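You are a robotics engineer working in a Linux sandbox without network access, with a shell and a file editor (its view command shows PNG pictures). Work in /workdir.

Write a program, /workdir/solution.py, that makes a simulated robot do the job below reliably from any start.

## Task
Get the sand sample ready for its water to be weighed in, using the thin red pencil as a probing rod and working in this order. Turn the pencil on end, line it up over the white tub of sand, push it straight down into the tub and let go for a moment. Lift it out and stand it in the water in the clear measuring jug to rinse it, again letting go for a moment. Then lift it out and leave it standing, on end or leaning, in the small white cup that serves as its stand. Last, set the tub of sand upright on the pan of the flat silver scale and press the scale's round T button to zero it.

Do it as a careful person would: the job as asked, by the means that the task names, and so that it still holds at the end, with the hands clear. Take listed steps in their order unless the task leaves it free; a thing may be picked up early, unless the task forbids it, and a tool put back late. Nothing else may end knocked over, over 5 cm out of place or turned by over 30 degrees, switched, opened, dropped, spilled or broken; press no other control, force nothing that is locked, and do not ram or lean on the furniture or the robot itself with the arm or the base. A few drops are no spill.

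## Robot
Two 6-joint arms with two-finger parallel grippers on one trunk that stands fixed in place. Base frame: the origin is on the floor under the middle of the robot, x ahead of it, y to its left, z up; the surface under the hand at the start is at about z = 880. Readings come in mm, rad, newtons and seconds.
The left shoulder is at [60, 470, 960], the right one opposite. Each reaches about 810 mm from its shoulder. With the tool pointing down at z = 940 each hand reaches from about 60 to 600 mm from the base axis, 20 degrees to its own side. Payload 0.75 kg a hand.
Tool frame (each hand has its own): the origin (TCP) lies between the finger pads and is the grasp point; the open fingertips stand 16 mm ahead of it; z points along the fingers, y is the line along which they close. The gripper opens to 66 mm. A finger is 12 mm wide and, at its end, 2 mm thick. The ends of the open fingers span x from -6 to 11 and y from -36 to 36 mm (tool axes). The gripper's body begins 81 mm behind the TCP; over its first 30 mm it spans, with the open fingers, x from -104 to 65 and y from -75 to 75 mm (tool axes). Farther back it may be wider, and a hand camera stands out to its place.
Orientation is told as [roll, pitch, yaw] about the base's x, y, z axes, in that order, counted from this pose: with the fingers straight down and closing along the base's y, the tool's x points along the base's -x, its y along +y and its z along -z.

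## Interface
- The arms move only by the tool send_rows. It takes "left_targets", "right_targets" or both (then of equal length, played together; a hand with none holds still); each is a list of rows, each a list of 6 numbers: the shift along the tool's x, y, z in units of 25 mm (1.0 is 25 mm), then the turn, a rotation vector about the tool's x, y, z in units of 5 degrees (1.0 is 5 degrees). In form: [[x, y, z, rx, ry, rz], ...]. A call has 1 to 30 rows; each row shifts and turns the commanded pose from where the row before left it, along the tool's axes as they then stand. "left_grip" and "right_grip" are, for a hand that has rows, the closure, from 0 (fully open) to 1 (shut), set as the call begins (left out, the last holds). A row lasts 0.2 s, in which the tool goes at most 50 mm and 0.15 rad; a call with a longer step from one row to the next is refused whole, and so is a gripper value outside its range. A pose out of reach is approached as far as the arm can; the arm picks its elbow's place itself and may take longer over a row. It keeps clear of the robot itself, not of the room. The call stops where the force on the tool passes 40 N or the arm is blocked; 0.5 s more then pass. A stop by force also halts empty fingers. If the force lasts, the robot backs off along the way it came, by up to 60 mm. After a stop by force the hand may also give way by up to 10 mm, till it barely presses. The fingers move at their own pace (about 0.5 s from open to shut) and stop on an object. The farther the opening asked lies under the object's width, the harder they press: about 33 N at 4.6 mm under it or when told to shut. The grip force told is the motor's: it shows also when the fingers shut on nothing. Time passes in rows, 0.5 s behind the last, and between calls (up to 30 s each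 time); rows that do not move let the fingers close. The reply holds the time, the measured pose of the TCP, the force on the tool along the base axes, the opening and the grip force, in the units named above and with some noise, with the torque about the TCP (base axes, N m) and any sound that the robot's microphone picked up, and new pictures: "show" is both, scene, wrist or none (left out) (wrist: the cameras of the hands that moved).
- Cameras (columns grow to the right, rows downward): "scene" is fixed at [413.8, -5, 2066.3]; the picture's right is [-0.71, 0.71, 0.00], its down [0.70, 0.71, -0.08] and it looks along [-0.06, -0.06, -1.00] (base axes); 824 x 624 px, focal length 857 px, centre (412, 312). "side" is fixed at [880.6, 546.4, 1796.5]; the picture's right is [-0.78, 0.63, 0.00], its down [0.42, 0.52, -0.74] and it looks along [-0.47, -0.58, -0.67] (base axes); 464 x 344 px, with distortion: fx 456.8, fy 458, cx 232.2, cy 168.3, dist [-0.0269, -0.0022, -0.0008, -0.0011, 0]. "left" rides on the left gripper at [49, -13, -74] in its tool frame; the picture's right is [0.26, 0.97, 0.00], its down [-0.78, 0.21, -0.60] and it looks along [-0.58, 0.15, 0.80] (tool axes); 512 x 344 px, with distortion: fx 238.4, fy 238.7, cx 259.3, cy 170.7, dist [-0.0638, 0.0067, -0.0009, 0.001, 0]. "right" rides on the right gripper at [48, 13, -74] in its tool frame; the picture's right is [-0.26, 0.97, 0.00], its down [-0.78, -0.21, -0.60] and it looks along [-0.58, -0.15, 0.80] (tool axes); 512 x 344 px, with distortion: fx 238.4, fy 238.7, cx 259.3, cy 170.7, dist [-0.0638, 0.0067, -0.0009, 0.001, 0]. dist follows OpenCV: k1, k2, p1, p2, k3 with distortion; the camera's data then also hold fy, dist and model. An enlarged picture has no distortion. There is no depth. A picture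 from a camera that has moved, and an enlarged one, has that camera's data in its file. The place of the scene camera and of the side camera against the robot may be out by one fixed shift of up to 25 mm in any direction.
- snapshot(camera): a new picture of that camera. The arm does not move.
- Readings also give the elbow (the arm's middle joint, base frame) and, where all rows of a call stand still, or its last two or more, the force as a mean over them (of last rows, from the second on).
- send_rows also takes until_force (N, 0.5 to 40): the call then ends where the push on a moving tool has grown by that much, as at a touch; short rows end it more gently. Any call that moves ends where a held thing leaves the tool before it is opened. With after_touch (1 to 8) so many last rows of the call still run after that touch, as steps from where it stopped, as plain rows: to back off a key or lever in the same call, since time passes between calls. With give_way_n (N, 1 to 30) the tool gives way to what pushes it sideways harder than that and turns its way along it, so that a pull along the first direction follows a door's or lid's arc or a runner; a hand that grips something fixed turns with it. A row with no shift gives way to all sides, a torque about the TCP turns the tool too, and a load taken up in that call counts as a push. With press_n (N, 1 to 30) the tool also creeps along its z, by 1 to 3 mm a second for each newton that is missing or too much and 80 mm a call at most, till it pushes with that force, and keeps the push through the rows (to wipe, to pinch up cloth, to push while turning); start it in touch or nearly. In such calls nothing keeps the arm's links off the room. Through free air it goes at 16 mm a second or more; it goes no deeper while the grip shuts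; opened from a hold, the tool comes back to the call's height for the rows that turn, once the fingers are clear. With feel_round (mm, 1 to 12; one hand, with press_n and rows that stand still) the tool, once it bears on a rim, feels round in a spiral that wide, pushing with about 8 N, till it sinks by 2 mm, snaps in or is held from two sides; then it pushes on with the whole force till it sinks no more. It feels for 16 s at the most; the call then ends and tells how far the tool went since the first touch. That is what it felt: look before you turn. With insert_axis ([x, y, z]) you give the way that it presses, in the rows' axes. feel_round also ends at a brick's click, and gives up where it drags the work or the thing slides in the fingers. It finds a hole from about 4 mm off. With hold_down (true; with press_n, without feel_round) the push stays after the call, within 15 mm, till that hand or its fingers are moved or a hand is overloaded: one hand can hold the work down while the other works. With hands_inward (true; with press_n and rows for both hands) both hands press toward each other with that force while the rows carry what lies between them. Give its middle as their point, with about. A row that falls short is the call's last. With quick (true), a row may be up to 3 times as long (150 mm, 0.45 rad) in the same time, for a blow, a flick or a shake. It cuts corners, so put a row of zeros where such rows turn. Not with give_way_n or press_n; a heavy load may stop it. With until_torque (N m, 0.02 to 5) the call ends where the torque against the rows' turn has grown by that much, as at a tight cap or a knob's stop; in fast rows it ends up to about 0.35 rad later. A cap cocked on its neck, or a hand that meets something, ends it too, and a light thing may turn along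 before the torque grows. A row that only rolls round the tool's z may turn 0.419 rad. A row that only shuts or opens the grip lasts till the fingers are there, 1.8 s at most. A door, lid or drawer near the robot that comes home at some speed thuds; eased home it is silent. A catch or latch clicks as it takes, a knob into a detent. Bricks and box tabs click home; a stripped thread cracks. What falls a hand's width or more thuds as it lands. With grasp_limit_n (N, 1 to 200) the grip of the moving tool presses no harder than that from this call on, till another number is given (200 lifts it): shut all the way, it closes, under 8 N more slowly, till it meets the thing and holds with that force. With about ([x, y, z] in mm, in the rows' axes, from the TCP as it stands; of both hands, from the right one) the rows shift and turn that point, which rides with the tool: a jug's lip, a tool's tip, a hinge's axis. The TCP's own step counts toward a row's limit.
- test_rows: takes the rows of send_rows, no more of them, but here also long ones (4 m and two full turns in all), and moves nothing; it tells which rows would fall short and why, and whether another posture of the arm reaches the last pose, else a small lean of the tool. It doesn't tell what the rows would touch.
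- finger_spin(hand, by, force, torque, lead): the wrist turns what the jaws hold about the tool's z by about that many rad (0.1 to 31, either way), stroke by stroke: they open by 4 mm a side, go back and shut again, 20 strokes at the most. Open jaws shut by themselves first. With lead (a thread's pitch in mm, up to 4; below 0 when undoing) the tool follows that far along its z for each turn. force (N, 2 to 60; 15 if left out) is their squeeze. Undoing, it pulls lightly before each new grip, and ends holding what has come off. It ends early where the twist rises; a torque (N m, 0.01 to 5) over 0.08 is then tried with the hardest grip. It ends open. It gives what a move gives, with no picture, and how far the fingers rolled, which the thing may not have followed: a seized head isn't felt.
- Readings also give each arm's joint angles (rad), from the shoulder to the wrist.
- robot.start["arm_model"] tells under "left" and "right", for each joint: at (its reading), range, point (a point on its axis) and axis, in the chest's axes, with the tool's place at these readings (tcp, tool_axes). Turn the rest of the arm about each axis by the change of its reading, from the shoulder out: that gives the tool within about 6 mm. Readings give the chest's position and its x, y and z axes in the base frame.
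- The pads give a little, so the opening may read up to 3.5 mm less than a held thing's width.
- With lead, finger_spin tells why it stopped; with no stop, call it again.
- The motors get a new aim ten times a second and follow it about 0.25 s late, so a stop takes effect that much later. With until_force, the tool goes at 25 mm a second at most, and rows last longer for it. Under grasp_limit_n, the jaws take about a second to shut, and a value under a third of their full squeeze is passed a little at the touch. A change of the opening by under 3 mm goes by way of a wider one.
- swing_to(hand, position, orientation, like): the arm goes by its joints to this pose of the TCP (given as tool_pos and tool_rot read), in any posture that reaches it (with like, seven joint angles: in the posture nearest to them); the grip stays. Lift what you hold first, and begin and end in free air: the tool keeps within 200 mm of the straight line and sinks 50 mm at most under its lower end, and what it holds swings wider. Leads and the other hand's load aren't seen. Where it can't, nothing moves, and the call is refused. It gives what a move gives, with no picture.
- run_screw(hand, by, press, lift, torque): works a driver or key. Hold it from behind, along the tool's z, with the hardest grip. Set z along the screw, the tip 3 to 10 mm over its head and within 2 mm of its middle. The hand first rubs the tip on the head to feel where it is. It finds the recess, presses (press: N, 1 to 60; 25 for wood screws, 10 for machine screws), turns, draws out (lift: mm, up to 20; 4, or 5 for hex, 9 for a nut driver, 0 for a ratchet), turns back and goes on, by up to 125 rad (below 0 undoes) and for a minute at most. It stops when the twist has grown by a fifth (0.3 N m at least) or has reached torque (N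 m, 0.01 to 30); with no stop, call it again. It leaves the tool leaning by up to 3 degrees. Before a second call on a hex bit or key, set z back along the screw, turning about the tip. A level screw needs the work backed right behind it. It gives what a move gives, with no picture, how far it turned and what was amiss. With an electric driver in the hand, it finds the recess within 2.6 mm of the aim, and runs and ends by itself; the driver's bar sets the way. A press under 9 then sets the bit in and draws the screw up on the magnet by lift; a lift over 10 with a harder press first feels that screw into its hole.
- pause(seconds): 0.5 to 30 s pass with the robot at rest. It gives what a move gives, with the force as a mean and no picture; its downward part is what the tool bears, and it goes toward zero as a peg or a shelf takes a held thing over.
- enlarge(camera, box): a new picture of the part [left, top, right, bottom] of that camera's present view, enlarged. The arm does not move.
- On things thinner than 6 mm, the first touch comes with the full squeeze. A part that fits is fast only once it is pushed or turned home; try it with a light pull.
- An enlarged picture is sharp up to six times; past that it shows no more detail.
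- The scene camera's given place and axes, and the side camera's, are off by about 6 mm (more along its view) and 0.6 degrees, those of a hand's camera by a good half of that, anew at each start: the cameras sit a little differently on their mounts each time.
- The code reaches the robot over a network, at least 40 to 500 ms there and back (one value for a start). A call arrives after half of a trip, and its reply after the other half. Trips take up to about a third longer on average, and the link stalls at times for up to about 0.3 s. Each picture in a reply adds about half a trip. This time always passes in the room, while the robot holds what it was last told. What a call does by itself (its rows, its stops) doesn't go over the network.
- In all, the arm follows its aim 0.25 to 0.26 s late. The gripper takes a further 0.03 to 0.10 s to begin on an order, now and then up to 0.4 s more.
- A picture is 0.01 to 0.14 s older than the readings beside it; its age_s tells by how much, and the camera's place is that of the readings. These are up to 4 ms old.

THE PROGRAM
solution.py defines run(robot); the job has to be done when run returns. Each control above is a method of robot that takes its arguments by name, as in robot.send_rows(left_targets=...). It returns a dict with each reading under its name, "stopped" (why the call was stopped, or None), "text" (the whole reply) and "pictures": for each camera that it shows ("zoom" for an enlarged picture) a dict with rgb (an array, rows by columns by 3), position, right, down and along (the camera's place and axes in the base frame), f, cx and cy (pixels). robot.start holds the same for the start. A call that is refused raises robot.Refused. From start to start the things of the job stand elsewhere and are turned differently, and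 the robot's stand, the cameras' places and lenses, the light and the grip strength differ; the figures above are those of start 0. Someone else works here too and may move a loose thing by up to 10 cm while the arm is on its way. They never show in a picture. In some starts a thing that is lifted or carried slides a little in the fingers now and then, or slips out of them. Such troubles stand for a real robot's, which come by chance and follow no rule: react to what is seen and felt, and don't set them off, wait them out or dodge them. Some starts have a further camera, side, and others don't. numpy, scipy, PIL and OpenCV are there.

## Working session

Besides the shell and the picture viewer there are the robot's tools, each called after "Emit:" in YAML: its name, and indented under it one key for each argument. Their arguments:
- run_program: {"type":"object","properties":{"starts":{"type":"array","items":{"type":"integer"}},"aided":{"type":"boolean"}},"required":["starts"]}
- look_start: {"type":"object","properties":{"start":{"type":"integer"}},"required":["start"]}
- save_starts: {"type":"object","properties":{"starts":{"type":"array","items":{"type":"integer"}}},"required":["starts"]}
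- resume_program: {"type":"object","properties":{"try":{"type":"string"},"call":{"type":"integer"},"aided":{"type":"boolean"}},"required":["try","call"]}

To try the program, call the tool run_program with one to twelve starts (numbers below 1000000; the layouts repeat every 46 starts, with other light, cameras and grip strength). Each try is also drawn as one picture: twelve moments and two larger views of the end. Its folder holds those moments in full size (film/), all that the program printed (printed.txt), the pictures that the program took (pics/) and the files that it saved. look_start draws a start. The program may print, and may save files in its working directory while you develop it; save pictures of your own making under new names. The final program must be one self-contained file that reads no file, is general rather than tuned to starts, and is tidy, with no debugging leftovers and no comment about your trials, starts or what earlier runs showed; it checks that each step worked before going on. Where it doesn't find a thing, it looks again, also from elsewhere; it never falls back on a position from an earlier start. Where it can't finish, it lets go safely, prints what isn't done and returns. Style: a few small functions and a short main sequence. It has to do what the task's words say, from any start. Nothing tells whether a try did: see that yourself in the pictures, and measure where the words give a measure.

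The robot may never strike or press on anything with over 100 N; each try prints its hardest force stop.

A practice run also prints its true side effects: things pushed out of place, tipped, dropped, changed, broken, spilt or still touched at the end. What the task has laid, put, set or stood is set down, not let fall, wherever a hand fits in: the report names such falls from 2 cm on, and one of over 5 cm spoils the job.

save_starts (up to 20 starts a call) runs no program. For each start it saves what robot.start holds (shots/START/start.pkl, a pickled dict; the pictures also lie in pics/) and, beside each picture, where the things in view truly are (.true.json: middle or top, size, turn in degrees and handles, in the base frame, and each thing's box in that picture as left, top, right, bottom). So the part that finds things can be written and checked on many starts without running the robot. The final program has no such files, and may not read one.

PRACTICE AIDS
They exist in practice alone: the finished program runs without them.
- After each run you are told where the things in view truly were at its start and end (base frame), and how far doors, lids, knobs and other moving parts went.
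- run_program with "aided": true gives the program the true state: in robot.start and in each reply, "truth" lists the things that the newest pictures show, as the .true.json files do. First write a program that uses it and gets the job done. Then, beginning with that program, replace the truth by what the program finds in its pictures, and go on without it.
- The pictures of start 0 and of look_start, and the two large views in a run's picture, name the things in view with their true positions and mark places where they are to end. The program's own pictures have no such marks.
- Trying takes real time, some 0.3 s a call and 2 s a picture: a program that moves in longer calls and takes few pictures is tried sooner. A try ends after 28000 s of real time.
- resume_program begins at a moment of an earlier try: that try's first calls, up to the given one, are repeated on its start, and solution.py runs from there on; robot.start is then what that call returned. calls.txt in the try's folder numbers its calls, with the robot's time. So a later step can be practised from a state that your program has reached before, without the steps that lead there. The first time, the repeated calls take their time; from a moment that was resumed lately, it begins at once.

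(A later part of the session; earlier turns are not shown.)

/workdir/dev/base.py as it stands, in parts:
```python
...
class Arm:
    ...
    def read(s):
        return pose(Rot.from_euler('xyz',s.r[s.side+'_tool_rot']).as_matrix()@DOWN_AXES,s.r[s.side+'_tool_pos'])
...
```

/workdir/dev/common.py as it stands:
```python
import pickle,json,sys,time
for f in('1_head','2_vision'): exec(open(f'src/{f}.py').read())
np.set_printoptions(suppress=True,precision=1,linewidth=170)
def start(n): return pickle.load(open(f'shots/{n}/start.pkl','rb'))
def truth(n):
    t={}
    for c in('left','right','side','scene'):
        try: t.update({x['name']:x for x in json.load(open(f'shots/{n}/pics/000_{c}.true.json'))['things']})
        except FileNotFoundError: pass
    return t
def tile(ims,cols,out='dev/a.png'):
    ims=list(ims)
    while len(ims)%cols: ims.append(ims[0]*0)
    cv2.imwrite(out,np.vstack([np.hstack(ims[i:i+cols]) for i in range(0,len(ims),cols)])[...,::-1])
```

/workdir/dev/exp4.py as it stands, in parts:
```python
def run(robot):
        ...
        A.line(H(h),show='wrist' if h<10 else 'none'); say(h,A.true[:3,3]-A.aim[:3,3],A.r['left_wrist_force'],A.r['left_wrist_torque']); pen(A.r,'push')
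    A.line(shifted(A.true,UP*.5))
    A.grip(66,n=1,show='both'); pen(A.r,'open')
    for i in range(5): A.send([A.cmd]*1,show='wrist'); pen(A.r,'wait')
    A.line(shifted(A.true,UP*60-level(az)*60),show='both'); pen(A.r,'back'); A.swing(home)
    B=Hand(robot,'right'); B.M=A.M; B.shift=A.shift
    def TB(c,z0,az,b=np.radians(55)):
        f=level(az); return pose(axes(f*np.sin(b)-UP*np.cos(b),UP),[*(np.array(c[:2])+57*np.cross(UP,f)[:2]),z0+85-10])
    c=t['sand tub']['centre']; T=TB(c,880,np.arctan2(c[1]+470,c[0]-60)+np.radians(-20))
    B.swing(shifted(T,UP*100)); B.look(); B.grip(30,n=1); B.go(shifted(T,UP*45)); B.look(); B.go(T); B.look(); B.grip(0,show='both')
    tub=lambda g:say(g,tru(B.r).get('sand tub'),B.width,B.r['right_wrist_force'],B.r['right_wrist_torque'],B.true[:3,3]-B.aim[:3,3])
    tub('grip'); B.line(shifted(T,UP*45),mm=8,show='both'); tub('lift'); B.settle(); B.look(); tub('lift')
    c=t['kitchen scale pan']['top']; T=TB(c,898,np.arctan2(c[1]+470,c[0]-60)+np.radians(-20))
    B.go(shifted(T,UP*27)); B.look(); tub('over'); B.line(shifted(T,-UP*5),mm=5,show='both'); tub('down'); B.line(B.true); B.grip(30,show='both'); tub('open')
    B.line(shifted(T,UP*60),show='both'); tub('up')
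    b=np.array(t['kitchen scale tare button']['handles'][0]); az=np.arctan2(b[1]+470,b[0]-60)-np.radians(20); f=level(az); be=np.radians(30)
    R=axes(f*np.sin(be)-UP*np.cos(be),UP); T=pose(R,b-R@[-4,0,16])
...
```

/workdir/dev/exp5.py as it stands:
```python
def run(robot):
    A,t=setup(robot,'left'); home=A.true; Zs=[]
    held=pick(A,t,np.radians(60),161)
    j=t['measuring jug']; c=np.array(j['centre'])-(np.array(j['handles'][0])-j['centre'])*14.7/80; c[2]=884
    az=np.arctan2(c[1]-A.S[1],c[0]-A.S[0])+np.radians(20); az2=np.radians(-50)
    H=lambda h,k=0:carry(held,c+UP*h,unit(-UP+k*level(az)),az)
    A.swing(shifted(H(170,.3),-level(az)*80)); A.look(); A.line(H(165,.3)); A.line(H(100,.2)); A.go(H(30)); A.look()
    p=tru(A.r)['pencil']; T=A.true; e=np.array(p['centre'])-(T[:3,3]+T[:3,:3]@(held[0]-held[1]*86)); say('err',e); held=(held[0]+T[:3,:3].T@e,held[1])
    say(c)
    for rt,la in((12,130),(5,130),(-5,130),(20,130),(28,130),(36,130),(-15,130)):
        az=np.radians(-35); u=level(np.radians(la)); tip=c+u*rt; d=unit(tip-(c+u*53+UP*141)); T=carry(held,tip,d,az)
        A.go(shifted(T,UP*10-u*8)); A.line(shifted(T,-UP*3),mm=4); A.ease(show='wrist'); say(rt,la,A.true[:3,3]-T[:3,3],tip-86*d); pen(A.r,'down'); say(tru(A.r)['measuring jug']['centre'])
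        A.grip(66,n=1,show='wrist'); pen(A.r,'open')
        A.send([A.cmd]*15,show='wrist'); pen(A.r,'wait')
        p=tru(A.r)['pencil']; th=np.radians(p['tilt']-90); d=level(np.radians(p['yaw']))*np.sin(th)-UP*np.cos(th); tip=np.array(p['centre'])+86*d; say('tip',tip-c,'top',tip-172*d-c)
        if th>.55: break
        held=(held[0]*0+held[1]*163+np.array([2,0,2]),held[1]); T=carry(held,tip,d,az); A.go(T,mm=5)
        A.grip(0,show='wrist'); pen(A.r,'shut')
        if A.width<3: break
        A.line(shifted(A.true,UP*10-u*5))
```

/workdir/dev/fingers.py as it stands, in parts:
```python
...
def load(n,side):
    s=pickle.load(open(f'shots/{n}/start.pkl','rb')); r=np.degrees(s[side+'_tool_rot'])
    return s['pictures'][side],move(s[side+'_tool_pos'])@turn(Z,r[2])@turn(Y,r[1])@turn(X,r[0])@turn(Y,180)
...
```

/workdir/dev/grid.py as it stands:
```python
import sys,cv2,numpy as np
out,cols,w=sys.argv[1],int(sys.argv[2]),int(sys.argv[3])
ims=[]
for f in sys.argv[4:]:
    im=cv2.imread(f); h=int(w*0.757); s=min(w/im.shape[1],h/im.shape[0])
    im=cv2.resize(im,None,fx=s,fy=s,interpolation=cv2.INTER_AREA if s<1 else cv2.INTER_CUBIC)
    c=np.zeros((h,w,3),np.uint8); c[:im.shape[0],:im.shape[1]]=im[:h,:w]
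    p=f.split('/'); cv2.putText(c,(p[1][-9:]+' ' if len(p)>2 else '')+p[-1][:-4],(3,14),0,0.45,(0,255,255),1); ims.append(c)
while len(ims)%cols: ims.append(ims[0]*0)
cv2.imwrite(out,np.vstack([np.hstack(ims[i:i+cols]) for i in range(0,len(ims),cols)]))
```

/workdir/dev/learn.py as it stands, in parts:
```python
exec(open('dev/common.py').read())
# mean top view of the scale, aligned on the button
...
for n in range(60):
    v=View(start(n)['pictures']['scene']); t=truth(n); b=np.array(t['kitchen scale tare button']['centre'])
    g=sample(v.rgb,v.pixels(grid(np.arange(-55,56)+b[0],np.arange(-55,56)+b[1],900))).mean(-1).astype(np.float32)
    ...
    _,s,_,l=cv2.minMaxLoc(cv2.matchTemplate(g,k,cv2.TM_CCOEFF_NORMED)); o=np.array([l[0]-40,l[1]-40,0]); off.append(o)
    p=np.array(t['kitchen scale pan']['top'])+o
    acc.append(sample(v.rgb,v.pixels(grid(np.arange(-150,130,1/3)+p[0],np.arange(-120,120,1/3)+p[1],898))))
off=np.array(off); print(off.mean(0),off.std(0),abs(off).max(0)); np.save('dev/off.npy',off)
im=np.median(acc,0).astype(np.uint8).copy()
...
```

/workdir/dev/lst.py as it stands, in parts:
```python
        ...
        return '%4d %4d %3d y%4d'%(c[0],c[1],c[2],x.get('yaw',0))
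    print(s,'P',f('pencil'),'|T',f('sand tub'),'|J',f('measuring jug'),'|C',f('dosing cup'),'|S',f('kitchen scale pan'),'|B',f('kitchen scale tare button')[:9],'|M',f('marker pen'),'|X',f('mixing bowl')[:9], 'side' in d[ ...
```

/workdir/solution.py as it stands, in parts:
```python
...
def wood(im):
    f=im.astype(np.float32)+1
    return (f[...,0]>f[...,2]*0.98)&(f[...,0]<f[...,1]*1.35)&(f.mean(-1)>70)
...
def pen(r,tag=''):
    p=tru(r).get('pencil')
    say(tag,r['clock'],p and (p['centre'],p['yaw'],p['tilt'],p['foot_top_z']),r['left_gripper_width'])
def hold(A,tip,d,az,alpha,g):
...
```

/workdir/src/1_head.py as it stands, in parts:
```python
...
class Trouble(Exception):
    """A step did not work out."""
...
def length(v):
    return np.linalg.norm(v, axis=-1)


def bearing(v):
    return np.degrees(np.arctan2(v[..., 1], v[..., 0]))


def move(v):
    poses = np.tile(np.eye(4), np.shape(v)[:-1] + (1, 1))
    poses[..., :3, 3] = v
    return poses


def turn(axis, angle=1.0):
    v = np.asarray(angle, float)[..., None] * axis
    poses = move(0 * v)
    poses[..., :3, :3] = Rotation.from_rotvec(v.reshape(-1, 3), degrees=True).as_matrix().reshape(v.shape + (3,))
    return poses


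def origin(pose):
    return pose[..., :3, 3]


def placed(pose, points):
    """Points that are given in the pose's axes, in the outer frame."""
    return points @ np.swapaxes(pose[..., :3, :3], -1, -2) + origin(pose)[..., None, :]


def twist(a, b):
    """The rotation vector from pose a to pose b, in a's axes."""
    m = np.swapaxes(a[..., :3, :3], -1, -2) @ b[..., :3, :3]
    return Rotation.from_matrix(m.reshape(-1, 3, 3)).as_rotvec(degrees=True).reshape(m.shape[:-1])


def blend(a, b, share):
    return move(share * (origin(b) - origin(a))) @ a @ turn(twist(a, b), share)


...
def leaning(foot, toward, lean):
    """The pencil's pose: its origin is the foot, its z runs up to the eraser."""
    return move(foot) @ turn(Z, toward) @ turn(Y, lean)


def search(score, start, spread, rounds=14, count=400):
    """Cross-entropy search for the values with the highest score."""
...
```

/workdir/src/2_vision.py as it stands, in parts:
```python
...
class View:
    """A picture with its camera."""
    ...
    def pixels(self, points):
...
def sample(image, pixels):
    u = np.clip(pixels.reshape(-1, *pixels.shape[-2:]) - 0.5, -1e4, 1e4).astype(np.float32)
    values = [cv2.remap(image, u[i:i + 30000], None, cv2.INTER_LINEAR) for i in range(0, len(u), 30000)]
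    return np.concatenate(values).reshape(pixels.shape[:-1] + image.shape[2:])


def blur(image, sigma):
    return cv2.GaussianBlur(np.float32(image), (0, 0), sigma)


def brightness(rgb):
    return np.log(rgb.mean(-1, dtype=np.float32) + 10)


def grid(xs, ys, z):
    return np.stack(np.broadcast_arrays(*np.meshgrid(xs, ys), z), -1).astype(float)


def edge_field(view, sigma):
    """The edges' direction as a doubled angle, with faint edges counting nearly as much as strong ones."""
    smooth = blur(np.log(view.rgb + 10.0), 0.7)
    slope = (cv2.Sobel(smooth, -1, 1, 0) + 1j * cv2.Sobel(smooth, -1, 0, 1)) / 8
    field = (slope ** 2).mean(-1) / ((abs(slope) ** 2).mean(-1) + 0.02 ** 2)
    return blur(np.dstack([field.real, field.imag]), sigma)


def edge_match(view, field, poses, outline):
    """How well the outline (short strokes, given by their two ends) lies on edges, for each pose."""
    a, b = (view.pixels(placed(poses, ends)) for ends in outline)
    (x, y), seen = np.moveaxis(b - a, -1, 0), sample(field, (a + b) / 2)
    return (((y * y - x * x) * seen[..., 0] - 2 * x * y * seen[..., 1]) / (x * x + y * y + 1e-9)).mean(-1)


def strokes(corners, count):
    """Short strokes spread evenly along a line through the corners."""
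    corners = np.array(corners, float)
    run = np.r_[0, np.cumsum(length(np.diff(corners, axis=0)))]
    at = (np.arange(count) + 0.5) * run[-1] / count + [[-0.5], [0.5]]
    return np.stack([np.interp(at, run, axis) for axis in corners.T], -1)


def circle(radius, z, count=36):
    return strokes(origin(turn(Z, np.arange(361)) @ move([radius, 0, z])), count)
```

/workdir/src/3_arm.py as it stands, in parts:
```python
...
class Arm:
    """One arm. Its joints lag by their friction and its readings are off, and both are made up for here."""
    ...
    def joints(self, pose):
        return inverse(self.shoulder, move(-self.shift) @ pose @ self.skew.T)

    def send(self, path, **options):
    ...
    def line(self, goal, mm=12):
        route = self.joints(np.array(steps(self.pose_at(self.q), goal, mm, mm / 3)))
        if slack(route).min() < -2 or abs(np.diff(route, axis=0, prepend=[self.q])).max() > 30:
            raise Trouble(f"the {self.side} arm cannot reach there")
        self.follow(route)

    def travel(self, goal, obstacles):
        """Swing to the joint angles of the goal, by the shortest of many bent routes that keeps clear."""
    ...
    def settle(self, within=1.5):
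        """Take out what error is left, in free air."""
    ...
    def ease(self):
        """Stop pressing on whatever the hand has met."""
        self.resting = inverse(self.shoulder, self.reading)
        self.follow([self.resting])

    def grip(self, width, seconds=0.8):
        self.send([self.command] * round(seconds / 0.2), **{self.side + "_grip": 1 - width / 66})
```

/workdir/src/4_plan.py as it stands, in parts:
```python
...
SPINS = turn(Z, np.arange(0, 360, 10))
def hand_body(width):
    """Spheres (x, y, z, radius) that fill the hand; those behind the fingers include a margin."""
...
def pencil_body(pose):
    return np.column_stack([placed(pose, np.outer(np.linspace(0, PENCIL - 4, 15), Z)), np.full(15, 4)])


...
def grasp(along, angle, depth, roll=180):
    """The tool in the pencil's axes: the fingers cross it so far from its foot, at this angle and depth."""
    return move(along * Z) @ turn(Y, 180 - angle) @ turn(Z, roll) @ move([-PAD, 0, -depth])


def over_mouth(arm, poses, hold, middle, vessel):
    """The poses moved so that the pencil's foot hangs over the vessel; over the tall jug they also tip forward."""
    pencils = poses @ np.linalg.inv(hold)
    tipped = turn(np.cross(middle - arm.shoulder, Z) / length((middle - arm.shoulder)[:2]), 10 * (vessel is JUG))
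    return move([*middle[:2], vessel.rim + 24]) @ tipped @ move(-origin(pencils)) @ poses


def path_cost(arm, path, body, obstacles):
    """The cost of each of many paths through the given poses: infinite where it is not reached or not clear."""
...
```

View /workdir/dev/a.png

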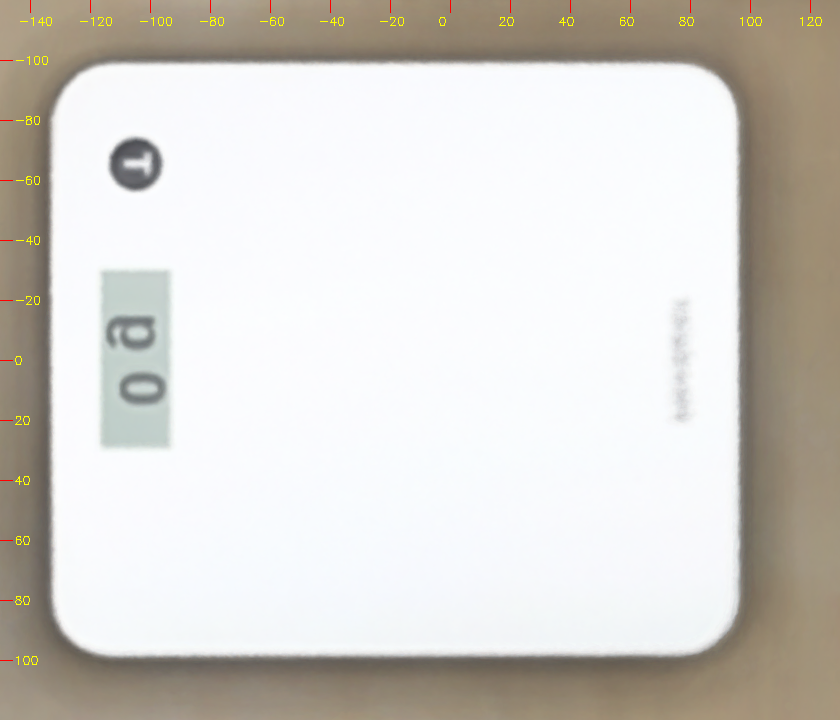

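```bash
cd /workdir; cat > dev/learn2.py <<'E'
exec(open('dev/common.py').read())
off=np.load('dev/off.npy')
def box(x0,x1,y0,y1,z,n): return strokes([[x0,y0,z],[x1,y0,z],[x1,y1,z],[x0,y1,z],[x0,y0,z]],n)
SC=np.hstack([box(-133,96.5,-99,99,898,40),box(-117,-93,-30,30,898,12),circle(9,900,8)+[-105,-65,0]])
H={k:0 for k in('sand tub','measuring jug','dosing cup')}; dz=[]; rs=np.arange(15,70,1.); zs=np.arange(876,1036,2.); acc=[]
for n in range(60):
    v=View(start(n)['pictures']['scene']); t=truth(n); f=edge_field(v,0.8); f2=edge_field(v,2)
    p=np.array(t['kitchen scale pan']['top'])+off[n]
    x=[p[0],p[1],0,0]
    P=lambda x:move(x[...,:3])@turn(Z,x[...,3])
    x,s=search(lambda x:edge_match(v,f2,P(x),SC),x,[3,3,15,.5],8); x,s=search(lambda x:edge_match(v,f,P(x),SC),x,[1,1,8,.3],10)
    dz.append([*(x[:3]-t['kitchen scale pan']['top']+[0,0,898]),x[3],s*100]); o=np.array(dz[-1][:3])
    for k in H:
        c=np.array(t[k]['centre'])*[1,1,0]+o
        if 'jug' in k: c=c-origin(turn(Z,t[k]['yaw'])@move(14.7*X))
        if 'jug' in k:
            T=move(c)@turn(Z,t[k]['yaw']); acc.append([sample(length(f),v.pixels(placed(T,grid(np.arange(-90,130,.5),np.arange(-70,70,.5),z)))) for z in(1025,1015,1005,995)])
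        H[k]=H[k]+np.array([edge_match(v,f,move(c+zs[:,None]*Z),circle(r,0)) for r in rs]).T/60
dz=np.array(dz); print(dz.mean(0),dz.std(0),dz.min(0),dz.max(0),length(dz[:,:3])); np.save('dev/off3.npy',dz[:,:3])
from scipy.ndimage import maximum_filter
ims=[]
for k,h in H.items():
    print(k,[(rs[j],zs[i],round(h[i,j],2)) for i,j in zip(*np.nonzero((h==maximum_filter(h,5))&(h>.12)))])
    ims.append(cv2.resize(np.uint8(np.clip(h[::-1]*400,0,255)),(440,560),interpolation=0))
a=np.uint8(np.clip(np.mean(acc,0)*500,0,255)); ims+=[np.vstack(a[:2]),np.vstack(a[2:])]
cv2.imwrite('dev/a.png',np.hstack(ims))
E
python3 dev/learn2.py | sed 's/np.float64//g'
```

```text
[ 2.1 -0.9 -3.6 -0.1 83.4] [11.  10.8  7.9  0.4  3.8] [-24.7 -23.4 -23.4  -0.9  72.1] [20.7 23.5 14.   0.9 88.6] [23.4 25.9 24.6 15.  21.4 12.4  7.6 21.   5.7 17.1 29.  16.4 24.2 19.7 21.7 14.6 10.3 13.4 13.4 16.  16.4 22.9  5.2 12.1 18.8 19.1 23.7 10.5 19.3 14.3 17.7  9.  12.1
 16.9 13.1 29.5 15.8 17.3 21.2 22.5 25.  11.3 19.1 25.3 16.5 24.  15.9 10.9 21.3 13.6 14.3  6.6 16.2 13.  15.6  7.  24.4 15.6  9.7 17.1]
sand tub [((51.0), (902.0), (0.82)), ((59.0), (966.0), (0.7))]
measuring jug [((48.0), (880.0), (0.55)), ((41.0), (902.0), (0.57)), ((50.0), (936.0), (0.53)), ((59.0), (1030.0), (0.28))]
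dosing cup [((26.0), (886.0), (0.75)), ((47.0), (900.0), (0.24)), ((33.0), (966.0), (0.72))]
```

View /workdir/dev/a.png

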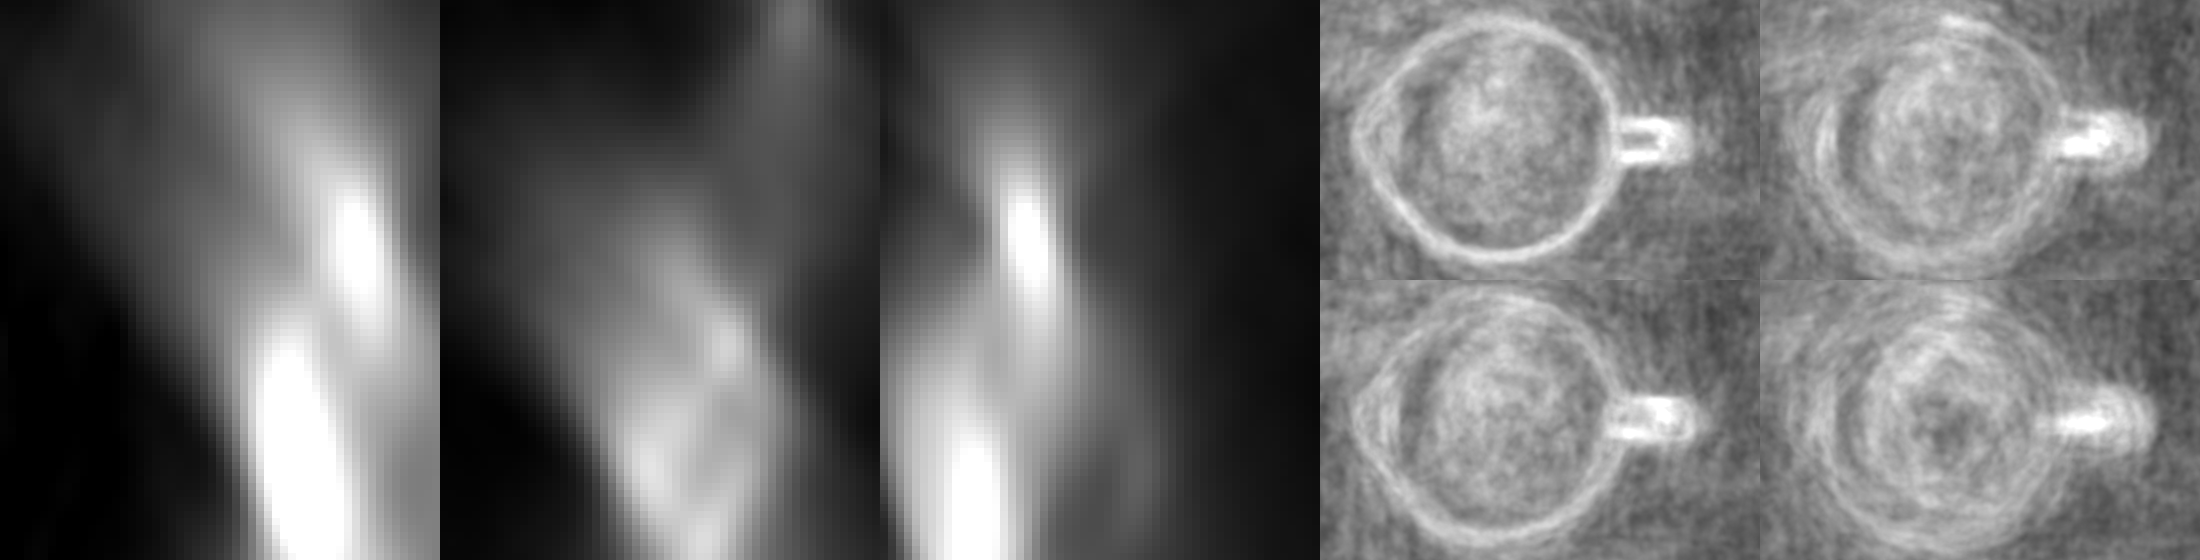

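```bash
cd /workdir; cat > src/2b_scene.py <<'E'
# ---------------------------------------------------------------- finding things

def frame(x0, x1, y0, y1, z, count):
    return strokes([[x0, y0, z], [x1, y0, z], [x1, y1, z], [x0, y1, z], [x0, y0, z]], count)


SCALE = "scale"
BUTTON = np.array([-105, -65, 901.])
DISPLAY = grid(np.arange(-115, -94, 0.5), np.arange(-28, 28, 0.5), PAN)
HANDLE = np.hstack([strokes([[62, y, 1021], [90, y, 1017]], 6) for y in (-8, 8)]
                   + [strokes([[-48, y, 1025], [-72, y / 4, 1025]], 4) for y in (-37, 37)])
OUTLINES = {
    SCALE: np.hstack([frame(-132.6, 96.2, -98.7, 98.7, PAN, 40), frame(-117, -93, -30, 30, PAN, 12),
                      circle(9, 0, 8) + BUTTON]),
    TUB: np.hstack([circle(59, 963), circle(51, 898, 24)]),
    CUP: np.hstack([circle(32.5, 964), circle(26, 883, 24)]),
    JUG: np.hstack([circle(59, 1025), circle(50, 932, 24), circle(41, 898, 16), circle(48, 880, 16)]),
}
PLANE = grid(np.arange(130, 920), np.arange(-520, 560), BENCH)


def standing(values):
    return move(values[..., :2] @ np.eye(2, 3)) @ turn(Z, values[..., 2])


def grain(view):
    """The fine pattern of the bench as seen from straight above, and where it is bare wood."""
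    top = sample(view.rgb, view.pixels(PLANE))
    red, green, blue = np.moveaxis(top + 1.0, -1, 0)
    bare = cv2.erode(np.float32((red > 0.95 * blue) & (red < 1.35 * green) & (green > 60)), np.ones((5, 5)))
    fine, coarse = (blur(brightness(top) * bare, sigma) / (blur(bare, sigma) + 1e-4) for sigma in (1.2, 5))
    return np.clip((fine - coarse) * bare, -0.06, 0.06), bare


def match_grain(view, known, reach, half):
    """Points of the bench where the view shows them, and where they are in the known pattern."""
    pattern, bare = grain(view)
    near = length(PLANE - origin(view.pose)) < 560
    pairs = []
    for i, j in itertools.product(*(range(70, size - 70, half) for size in bare.shape)):
        patch, around = (np.s_[i - r:i + r, j - r:j + r] for r in (half, half + reach))
        if near[i, j] and bare[patch].mean() > 0.7:
            fit = cv2.matchTemplate(known[around], pattern[patch], cv2.TM_CCOEFF_NORMED)
            _, best, _, (x, y) = cv2.minMaxLoc(fit)
            if best > 0.4 and 0 < min(x, y) and max(x, y) < 2 * reach:
                peak = [(a - c) / (a - 2 * b + c) / 2 for a, b, c in (fit[y, x - 1:x + 2], fit[y - 1:y + 2, x])]
                pairs.append([PLANE[i, j], PLANE[i, j] + [x - reach + peak[0], y - reach + peak[1], 0]])
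    return np.reshape(pairs, (-1, 2, 3)).swapaxes(0, 1)


def hand_error(view, hand, known):
    """The shift and turn of the hand that bring its view of the bench onto the known pattern, or None."""
    camera, error = np.linalg.inv(hand) @ view.pose, np.zeros(6)

    def misses(values):
        view.pose = move(values[:3]) @ hand @ turn(values[3:]) @ camera
        return view.pixels(points) - pixels

    for reach, half in ((44, 24), (12, 20), (5, 16)):
        shown, points = match_grain(view, known, reach, half)
        pixels = view.pixels(shown)
        for scale in (10, 3, 1):
            error = least_squares(lambda v: np.r_[misses(v).ravel(), v * np.repeat([0.03, 0.15], 3)], error,
                                  loss="cauchy", f_scale=scale).x
        agreed = (length(misses(error)) < 1.2).sum()
    return error if agreed >= 20 else None


FINGERTIPS = np.array([[[15.1, -40.7, -8.3], [7.9, -34.7, 17.7], [-1.6, -32.7, 17.7], [-0.6, -32.7, -2.3]],
                       [[16.1, 33.3, -8.3], [7.9, 33.3, 17.7], [-1.6, 33.3, 17.7], [-6.9, 33.3, -2.3]]])


def mount_error(shots, mirror):
    """How far a hand's camera sits off its told place, from the outline of the open fingers in (view, hand) shots."""
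    images = [blur(brightness(view.rgb), 1) for view, _ in shots]

    def contrast(errors):
        total = 0
        for (view, hand), image in zip(shots, images):
            corners = view.pixels(placed(hand @ move(-errors[:, None]), FINGERTIPS * [1, mirror, 1]))
            edges = np.diff(corners, axis=2)
            out = 1.5 * mirror * edges[..., ::-1] * [[[1, -1]], [[-1, 1]]] / length(edges)[..., None]
            on = corners[:, :, :-1] + np.multiply.outer(np.linspace(0.1, 0.9, 6), edges)
            total += np.tanh(sample(image, on + out) - sample(image, on - out)).mean((0, 2, 3))
        return total

    return search(contrast, np.zeros(3), [3, 3, 4], count=800)[0]


class Bench:
    """What the overhead camera knows: the bench's pattern and where the things stand."""

    def __init__(self, robot):
        self.robot, self.sunk, self.things = robot, 0.0, {}
        self.first = robot.start["pictures"]["scene"]
        view = self.overview()
        scale, field = self.find(SCALE, view), edge_field(view, 1)
        error, _ = search(lambda v: edge_match(view, field, move(v[:, :3]) @ scale @ turn(Z, v[:, 3]), OUTLINES[SCALE]),
                          np.zeros(4), [3, 3, 12, 0.5], rounds=20)
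        self.sunk = error[2]        # the scale's known size tells the camera's true height
        view.pose = move(-self.sunk * Z) @ view.pose
        self.pattern = grain(view)[0]
        self.survey(view)

    def enlarged(self, box):
        view = View(self.robot.enlarge(camera="scene", box=[int(v) for v in box])["pictures"]["zoom"])
        view.pose = move(-self.sunk * Z) @ view.pose
        return view

    def overview(self):
        """The whole overhead picture at twice its sharpness."""
        height, width = np.array(self.first["rgb"].shape[:2]) // 2
        quarters = []
        for y, x in itertools.product((0, height), (0, width)):
            view = self.enlarged([x, y, x + width, y + height])
            gain = np.median((self.first["rgb"][y:y + height, x:x + width] + 1.0) / (view.rgb[::2, ::2] + 1.0), (0, 1))
            quarters.append(np.uint8(np.clip(view.rgb * gain, 0, 255)))
        view.centre += view.rgb.shape[1::-1]
        view.rgb = np.vstack([np.hstack(quarters[:2]), np.hstack(quarters[2:])])
        return view

    def survey(self, view):
        self.things = {}
        for thing in OUTLINES:
            self.things[thing] = self.find(thing, view)

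    def find(self, thing, view):
        """The pose of a thing: a coarse search over the bench, then a fine one."""
        outline, coarse, fine = OUTLINES[thing], edge_field(view, 3), edge_field(view, 1)
        places = grid(np.arange(200, 820, 5), np.arange(-340, 440, 5), 0).reshape(-1, 3)
        for other, pose in self.things.items():
            if other not in (thing, SCALE):
                places = places[length((places - origin(pose))[:, :2]) > 70]
        ranks = np.argsort(-edge_match(view, coarse, standing(places), outline))
        fits = [search(lambda v: edge_match(view, fine, standing(v), outline), places[i], [3, 3, 4], 8, 150)
                for i in ranks[:12]]
        values, score = max(fits, key=lambda fit: fit[1])
        if thing is JUG:
            values[2] = edge_match(view, fine, standing(values * [1, 1, 0]) @ turn(Z, np.arange(360)), HANDLE).argmax()
        self.scores = getattr(self, "scores", []) + [score]
        return standing(values)

    def obstacles(self, handled=()):
        """Upright tubes (x, y, inner and outer radius, bottom, top); those not being handled get a margin."""
        tubes = []
        for vessel in (TUB, JUG, CUP):
            margin = 0 if vessel in handled else 10
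            tubes.append([*origin(self.things[vessel])[:2], vessel.radius - 3 - margin, vessel.radius + margin,
                          BENCH, vessel.rim + margin])
        tubes += [[x, y, -99, 14, BENCH, 1023] for x, y, _ in placed(self.things[JUG], np.outer([-60, 72, 90], X))]
        corners = placed(self.things[SCALE], grid([-75, 40], [-42, 42], 0).reshape(-1, 3))
        return tubes + [[x, y, -99, 76, BENCH, PAN + 4] for x, y, _ in corners]


E
cat >> src/3_arm.py <<'E'
    def shot(self):
        self.send([self.command] * 2, show="wrist")
        return View(self.reply["pictures"][self.side]), self.reading

    def look(self, bench):
        """Take a picture and correct the hand's pose by it."""
        view, reading = self.shot()
        camera = move(self.mount) @ np.linalg.inv(reading) @ view.pose
        view.pose = self.pose @ camera
        error = hand_error(view, self.pose, bench.pattern)
        if error is not None:
            self.shift, self.skew = self.shift + error[:3], self.skew @ turn(error[3:])
        view.pose, view.located = self.pose @ camera, error is not None
        return view

    def calibrate(self, bench):
        """Look at the bench with open fingers, to find the camera on the hand and the hand in the room."""
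        mirror, shots = np.sign(self.shoulder[1]), []
        for x, y in ((340, 330), (330, 240)):
            self.travel(self.joints(move([x, y * mirror, 1110]) @ turn(Z, -30 * mirror) @ turn(Y, 180)), [])
            shots.append(self.shot())
        self.mount = mount_error(shots, mirror)
        self.look(bench)

E
cat >> src/4_plan.py <<'E'

def stands(bench, arm, vessel):
    """Poses in which the pencil can be left in the vessel."""
    middle = origin(bench.things[vessel]) + (vessel.floor + 4) * Z
    toward = bearing(arm.shoulder - middle) + np.arange(-60, 61, 20)
    if vessel is TUB:
        return leaning(middle, toward[2:5], 3)
    if vessel is JUG:
        toward = toward[np.cos(np.radians(toward - bearing(bench.things[JUG][:3, 0]))) > -0.5]
    beyond = {JUG: 10, CUP: 14}[vessel]
    lean = np.degrees(np.arctan2(vessel.radius - 6 + beyond, vessel.rim - middle[2]))
    return move(middle) @ turn(Z, toward) @ move(-beyond * X) @ turn(Y, lean)


def holds(source, target):
    """Ways to hold the pencil, each with its cost."""
    if source is None:
        alongs = (161,) if target is JUG else (140, 155)
        return [(grasp(along, angle, 12 + 6 / np.tan(np.radians(angle)), roll), abs(angle - 70) / 20 + (roll == 0))
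                for along, angle, roll in itertools.product(alongs, (65, 78, 90), (180, 0))]
    alongs = (158, 160, 162, 164) if JUG in (source, target) else (125, 145)
    return [(grasp(along, angle, 7), abs(angle - 30) / 20 + (along - alongs[0]) / 2)
            for along, angle in itertools.product(alongs, (15, 30, 45, 60))]


Plan = namedtuple("Plan", "cost arm hold spin put")


def way_in(poses):
    return [move(25 * Z) @ poses @ move(-45 * Z), poses]


def way_out(bench, arm, poses, hold, vessel):
    if vessel is None:
        return [poses, move(120 * Z) @ poses]
    return [poses, over_mouth(arm, poses, hold, origin(bench.things[vessel]), vessel)]


def plan_pencil(bench, arms, pencil, source, target):
    """The best arm, hold and poses to take the pencil from where it is and stand it in the target."""
    best, obstacles = Plan(np.inf, *[None] * 4), bench.obstacles((source, target))
    spins = SPINS if source else turn(Z, [bearing(-pencil[2, :2])])
    for arm, (hold, cost) in itertools.product(arms, holds(source, target)):
        picks = pencil @ spins @ hold
        taking = path_cost(arm, way_in(picks)[:1] + way_out(bench, arm, picks, hold, source), hand_body(36), obstacles)
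        if cost + taking.min() < best.cost:
            puts = (stands(bench, arm, target)[:, None] @ SPINS).reshape(-1, 4, 4)
            putting = path_cost(arm, way_out(bench, arm, puts @ hold, hold, target), hand_body(16), obstacles)
            swing = abs(arm.joints(picks)[:, None] - arm.joints(puts @ hold)).max(-1)
            total = cost + (taking + 3 * picks[:, 2, 2].clip(-0.4, 1))[:, None] + putting + swing / 100
            total += 2 * abs(picks[:, 2, 1])[:, None] + 4 * abs((puts @ hold)[:, 2, 1])
            i, j = np.unravel_index(total.argmin(), total.shape)
            best = min(best, Plan(total[i, j], arm, hold, spins[i], puts[j]), key=lambda plan: plan.cost)
    if best.arm is None:
        raise Trouble(f"no way to take the pencil to the {target.name}")
    return best


E
cat > dev/tail0.py <<'E'
import pickle,time
np.set_printoptions(suppress=True,precision=1,linewidth=170)
OUT=open('out.txt','w')
def say(*a): print(*a,file=OUT,flush=True)
TR={}
def note(r): TR.update({x['name']:x for x in r.get('truth',[])})
def offset(bench): return origin(bench.things[SCALE])-np.array(TR['kitchen scale pan']['top'])*[1,1,0]
def true_pencil(bench,r,floor=None):
    note(r); p=TR['pencil']; lo,hi=p['foot_top_z']; c=np.array(p['centre'])+offset(bench)
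    lean=90 if hi<892 else np.degrees(np.arccos(np.clip((hi-lo-8)/164,0,1)))
    return leaning(c,p['yaw']+180,lean)@move(-82*Z)
E
cat > dev/t1.py <<'E'
def pen(bench,arm,tag):
    arm.send([arm.command]*2,show='both'); P=true_pencil(bench,arm.reply); j=origin(bench.things[JUG])
    f=origin(P)-j; say(tag,round(arm.reply['clock'],1),'foot',f,'dir',round(bearing(P[:3,2])),'lean %.1f'%np.degrees(np.arccos(P[2,2])),TR['pencil']['foot_top_z'],'w',arm.width,'inhand',origin(np.linalg.inv(arm.pose)@P@move(168*Z)),'jug',TR['measuring jug']['centre']); return P
def take(bench,plan,pencil,source):
    arm=plan.arm; before,pick=way_in(pencil@plan.spin@plan.hold)
    arm.travel(arm.joints(before),bench.obstacles()); v=arm.look(bench); say('look',v.located,arm.shift,twist(np.eye(4),arm.skew))
    arm.grip(30,0.2); near=blend(before,pick,.7); arm.line(near); arm.settle(); v=arm.look(bench); say('look',v.located,arm.shift,twist(np.eye(4),arm.skew))
    if source is None: arm.line(move(-5*Z)@pick,5); arm.ease()
    else: arm.line(pick,5); arm.settle(1)
    say('miss',origin(arm.pose)-origin(pick))
    arm.grip(0); hold=np.linalg.inv(pencil@plan.spin)@arm.pose; hold=plan.hold@move(origin(np.linalg.inv(plan.hold)@hold)*[1,0,1])
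    arm.load=pencil_body(np.linalg.inv(hold)); pen(bench,arm,'gripped')
    arm.line(way_out(bench,arm,arm.pose,hold,source)[1]); pen(bench,arm,'lifted'); return hold
def put(bench,arm,hold,stand,target):
    goal,over=way_out(bench,arm,stand@hold,hold,target)
    arm.travel(arm.joints(over),bench.obstacles()); arm.settle(3); arm.line(blend(over,goal,.8)); v=arm.look(bench); say('look',v.located,arm.shift,twist(np.eye(4),arm.skew))
    arm.line(blend(over,goal,.9)); arm.settle(); arm.line(goal@np.linalg.inv(hold)@move(-2*Z)@hold,4); say('put miss',origin(arm.pose)-origin(goal)); arm.ease(); pen(bench,arm,'down')
def run(robot):
    note(robot.start); L,R=Arm(robot,'left'),Arm(robot,'right')
    for a in(L,R): a.travel(a.home,[])
    bench=Bench(robot); say('sunk',bench.sunk,offset(bench),np.array(bench.scores)*100)
    for k,n in((TUB,'sand tub'),(JUG,'measuring jug'),(CUP,'dosing cup')): say(n,origin(bench.things[k])-offset(bench),bearing(bench.things[k][:3,0]),TR[n]['centre'],TR[n]['yaw'])
    L.calibrate(bench); say('mount',L.mount,L.shift)
    P=true_pencil(bench,robot.start); t=time.time(); plan=plan_pencil(bench,[L],P,None,TUB); say('plan',plan.cost,time.time()-t)
    hold=take(bench,plan,P,None); put(bench,L,hold,plan.put,TUB)
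    L.grip(66,.6); L.load=L.load[:0]; L.line(move(70*Z)@L.pose@move(-20*Z),25); robot.pause(seconds=4); P=pen(bench,L,'in tub')
    t=time.time(); plan=plan_pencil(bench,[L],P,TUB,JUG); say('plan',plan.cost,time.time()-t,origin(plan.hold),bearing(plan.put[:3,2]))
    hold=take(bench,plan,P,TUB); put(bench,L,hold,plan.put,JUG)
    az=bearing(plan.put[:3,2]); spin=np.linalg.inv(leaning(origin(plan.put),az,np.degrees(np.arccos(plan.put[2,2]))))@plan.put
    for e in(10,0,-10,-20,-30):
        if e<10:
            L.line(L.pose@np.linalg.inv(hold)@move([-0,0,15])@hold); L.line(move(5*Z)@L.pose)
            S=move(origin(bench.things[JUG])+888*Z)@turn(Z,az)@move(-e*X)@turn(Y,np.degrees(np.arctan2(54+e,137)))@spin
            L.line(move(10*Z)@S@hold); L.settle(); L.line(move(-2*Z)@S@hold,4); L.ease(); pen(bench,L,f'down {e}')
        L.grip(66,1); pen(bench,L,'open'); robot.pause(seconds=3); P=pen(bench,L,'later')
        L.grip(0,1); pen(bench,L,'shut')
        if L.width<4: break
E
cat > build.sh <<'E'
#!/bin/sh
cat src/*.py "$@" > solution.py && python3 -m py_compile solution.py && wc -l solution.py
E
chmod +x build.sh; ls src; LC_ALL=C ./build.sh dev/tail0.py dev/t1.py; grep -n "^# ---" solution.py
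```

```text
1_head.py
2_vision.py
2b_scene.py
3_arm.py
4_plan.py
619 solution.py
28:# ---------------------------------------------------------------- geometry
91:# ---------------------------------------------------------------- cameras
157:# ---------------------------------------------------------------- finding things
311:# ---------------------------------------------------------------- arms
459:# ---------------------------------------------------------------- planning
```

Emit:
run_program:
  starts: [1]
  aided: true

```text
start 1: the program crashed; ended at 48 s after 23 calls; force stops 0; side effects: none; picture: runs/014_start1/film.png
truly, at the start (base frame, mm): pencil middle [401.0, 220.0, 884.0], turned 76.0 degrees; sand tub middle [422.0, -81.0, 923.0], turned -57.0 degrees; measuring jug middle [615.0, 214.0, 952.0], turned -4.0 degrees; dosing cup middle [565.0, 56.0, 923.0], turned 68.0 degrees; kitchen scale pan top [678.0, -147.0, 898.0], turned -90.0 degrees; kitchen scale tare button middle [573.0, -212.0, 899.0], slid to -0.0 (shut 0.0, open 2.0); mixer switch middle [616.0, 410.0, 1157.0], turned to -60.0 degrees (shut -60.0, open 60.0); marker pen middle [380.0, -247.0, 889.0], turned -90.0 degrees; gauging trowel middle [380.0, -805.0, 908.0], turned -90.0 degrees; belt start button middle [604.0, -606.0, 943.0], slid to -0.0 (shut 0.0, open 4.0); belt stop button middle [604.0, -672.0, 943.0], slid to -0.0 (shut 0.0, open 4.0); mixer paddle middle [690.0, 410.0, 977.0], turned to -0.0 degrees (shut 0.0, open 360.0); mixing bowl middle [690.0, 410.0, 965.0], turned -90.0 degrees; belt direction switch middle [667.0, -606.0, 944.0], turned to -35.0 degrees (shut -35.0, open 35.0)
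truly, at the end (base frame, mm): pencil middle [399.0, 214.0, 884.0], turned 68.0 degrees; sand tub middle [422.0, -81.0, 923.0], turned -57.0 degrees; measuring jug middle [615.0, 214.0, 952.0], turned -4.0 degrees; dosing cup middle [565.0, 56.0, 923.0], turned 68.0 degrees; kitchen scale pan top [678.0, -147.0, 898.0], turned -90.0 degrees; kitchen scale tare button middle [573.0, -212.0, 899.0], slid to -0.0 (shut 0.0, open 2.0); marker pen middle [380.0, -247.0, 889.0], turned -90.0 degrees; mixer switch middle [616.0, 410.0, 1157.0], turned to -60.0 degrees (shut -60.0, open 60.0); mixer paddle middle [690.0, 410.0, 977.0], turned to -0.0 degrees (shut 0.0, open 360.0); mixing bowl middle [690.0, 410.0, 965.0], turned -90.0 degrees; gauging trowel middle [380.0, -805.0, 908.0], turned -90.0 degrees; belt start button middle [604.0, -606.0, 943.0], slid to -0.0 (shut 0.0, open 4.0); kitchen scale middle [660.0, -147.0, 889.0], turned -90.0 degrees; belt stop button middle [604.0, -672.0, 943.0], slid to -0.0 (shut 0.0, open 4.0)
truly, parts that move: kitchen scale tare button slides from 0 (shut) to 2 (open) mm: -0 at the start, -0 to -0 on the way, -0 at the end; mixer switch turns from -60 (shut) to 60 (open) degrees: -60 at the start, -60 to -60 on the way, -60 at the end; belt start button slides from 0 (shut) to 4 (open) mm: -0 at the start, -0 to -0 on the way, -0 at the end; belt stop button slides from 0 (shut) to 4 (open) mm: -0 at the start, -0 to -0 on the way, -0 at the end; mixer paddle turns from 0 (shut) to 360 (open) degrees: -0 at the start, -0 to -0 on the way, -0 at the end; belt direction switch turns from -35 (shut) to 35 (open) degrees: -35 at the start, -35 to -35 on the way, -35 at the end; mixer head slides from 0 (shut) to 170 (open) mm: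 0 at the start, 0 to 0 on the way, 0 at the end
Traceback (most recent call last):
  File "solution.py", line 607, in run
    hold=take(bench,plan,P,None); put(bench,L,hold,plan.put,TUB)
  File "solution.py", line 595, in take
    arm.line(way_out(bench,arm,arm.pose,hold,source)[1]); pen(bench,arm,'lifted'); return hold
    ~~~~~~~~^^^^^^^^^^^^^^^^^^^^^^^^^^^^^^^^^^^^^^^^^^^^
  File "solution.py", line 405, in line
    self.follow(route)
    ~~~~~~~~~~~^^^^^^^
  File "solution.py", line 399, in follow
    self.send(path[1:])
    ~~~~~~~~~^^^^^^^^^^
  File "solution.py", line 381, in send
    raise Trouble(f"the {self.side} arm stopped: {self.reply['stopped']}")
<run_path>.Trouble: the left arm stopped: stopped in row 10 (left hand): the held thing left the tool; the commanded pose is now the measured one
```

```bash
cd /workdir; cat runs/014_start1/out.txt; cat runs/014_start1/calls.txt | cut -c1-200; ls runs/014_start1/pics | grep png; python3 dev/grid.py dev/a.png 3 560 runs/014_start1/pics/0[12]*_left.png
```

```text
sunk -6.325288270601221 [  4.5 -22.3   0. ] [79.7 81.9 80.9 83.8 57.3]
sand tub [421.3 -83.4   0. ] 17.67005139923363 [422.0, -81.0, 923.0] -57.0
measuring jug [596.2 214.    0. ] 0.0 [615.0, 214.0, 952.0] -4.0
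dosing cup [563.1  56.2   0. ] 17.354345975000264 [565.0, 56.0, 923.0] 68.0
mount [ 2.4 -4.6 -3.8] [  0.2 -24.5   0.1]
plan 7.197314752549181 0.03486180305480957
look True [  1.4 -24.5   0.4] [ 0.5 -1.1  2.1]
look True [  1.4 -24.5   0.4] [ 0.3 -1.   2.2]
miss [0.8 0.4 1. ]
gripped 44.3 foot [-168.6   83.8  884. ] dir -106 lean 90.0 [880.0, 888.0] w 5.9 inhand [30.7 -1.8  8.2] jug [615.0, 214.0, 952.0]
1 2.3 s send_rows
2 4.8 s send_rows
3 5.1 s enlarge
4 5.6 s enlarge
5 6.1 s enlarge
6 6.5 s enlarge
7 13.6 s send_rows
8 14.8 s send_rows
9 17.8 s send_rows
10 19.1 s send_rows
11 20.5 s send_rows
12 28.2 s send_rows
13 30.3 s send_rows
14 31.5 s send_rows
15 33.4 s send_rows
16 35.2 s send_rows
17 36.3 s send_rows
18 37.5 s send_rows
19 40.1 s send_rows
20 41.2 s send_rows
21 43.0 s send_rows
22 44.3 s send_rows
23 47.4 s send_rows
000_left.png
000_right.png
000_scene.png
000_side.png
003_zoom.png
005_zoom.png
006_zoom.png
007_zoom.png
010_left.png
012_left.png
014_left.png
018_left.png
023_left.png
028_left.png
028_scene.png
```

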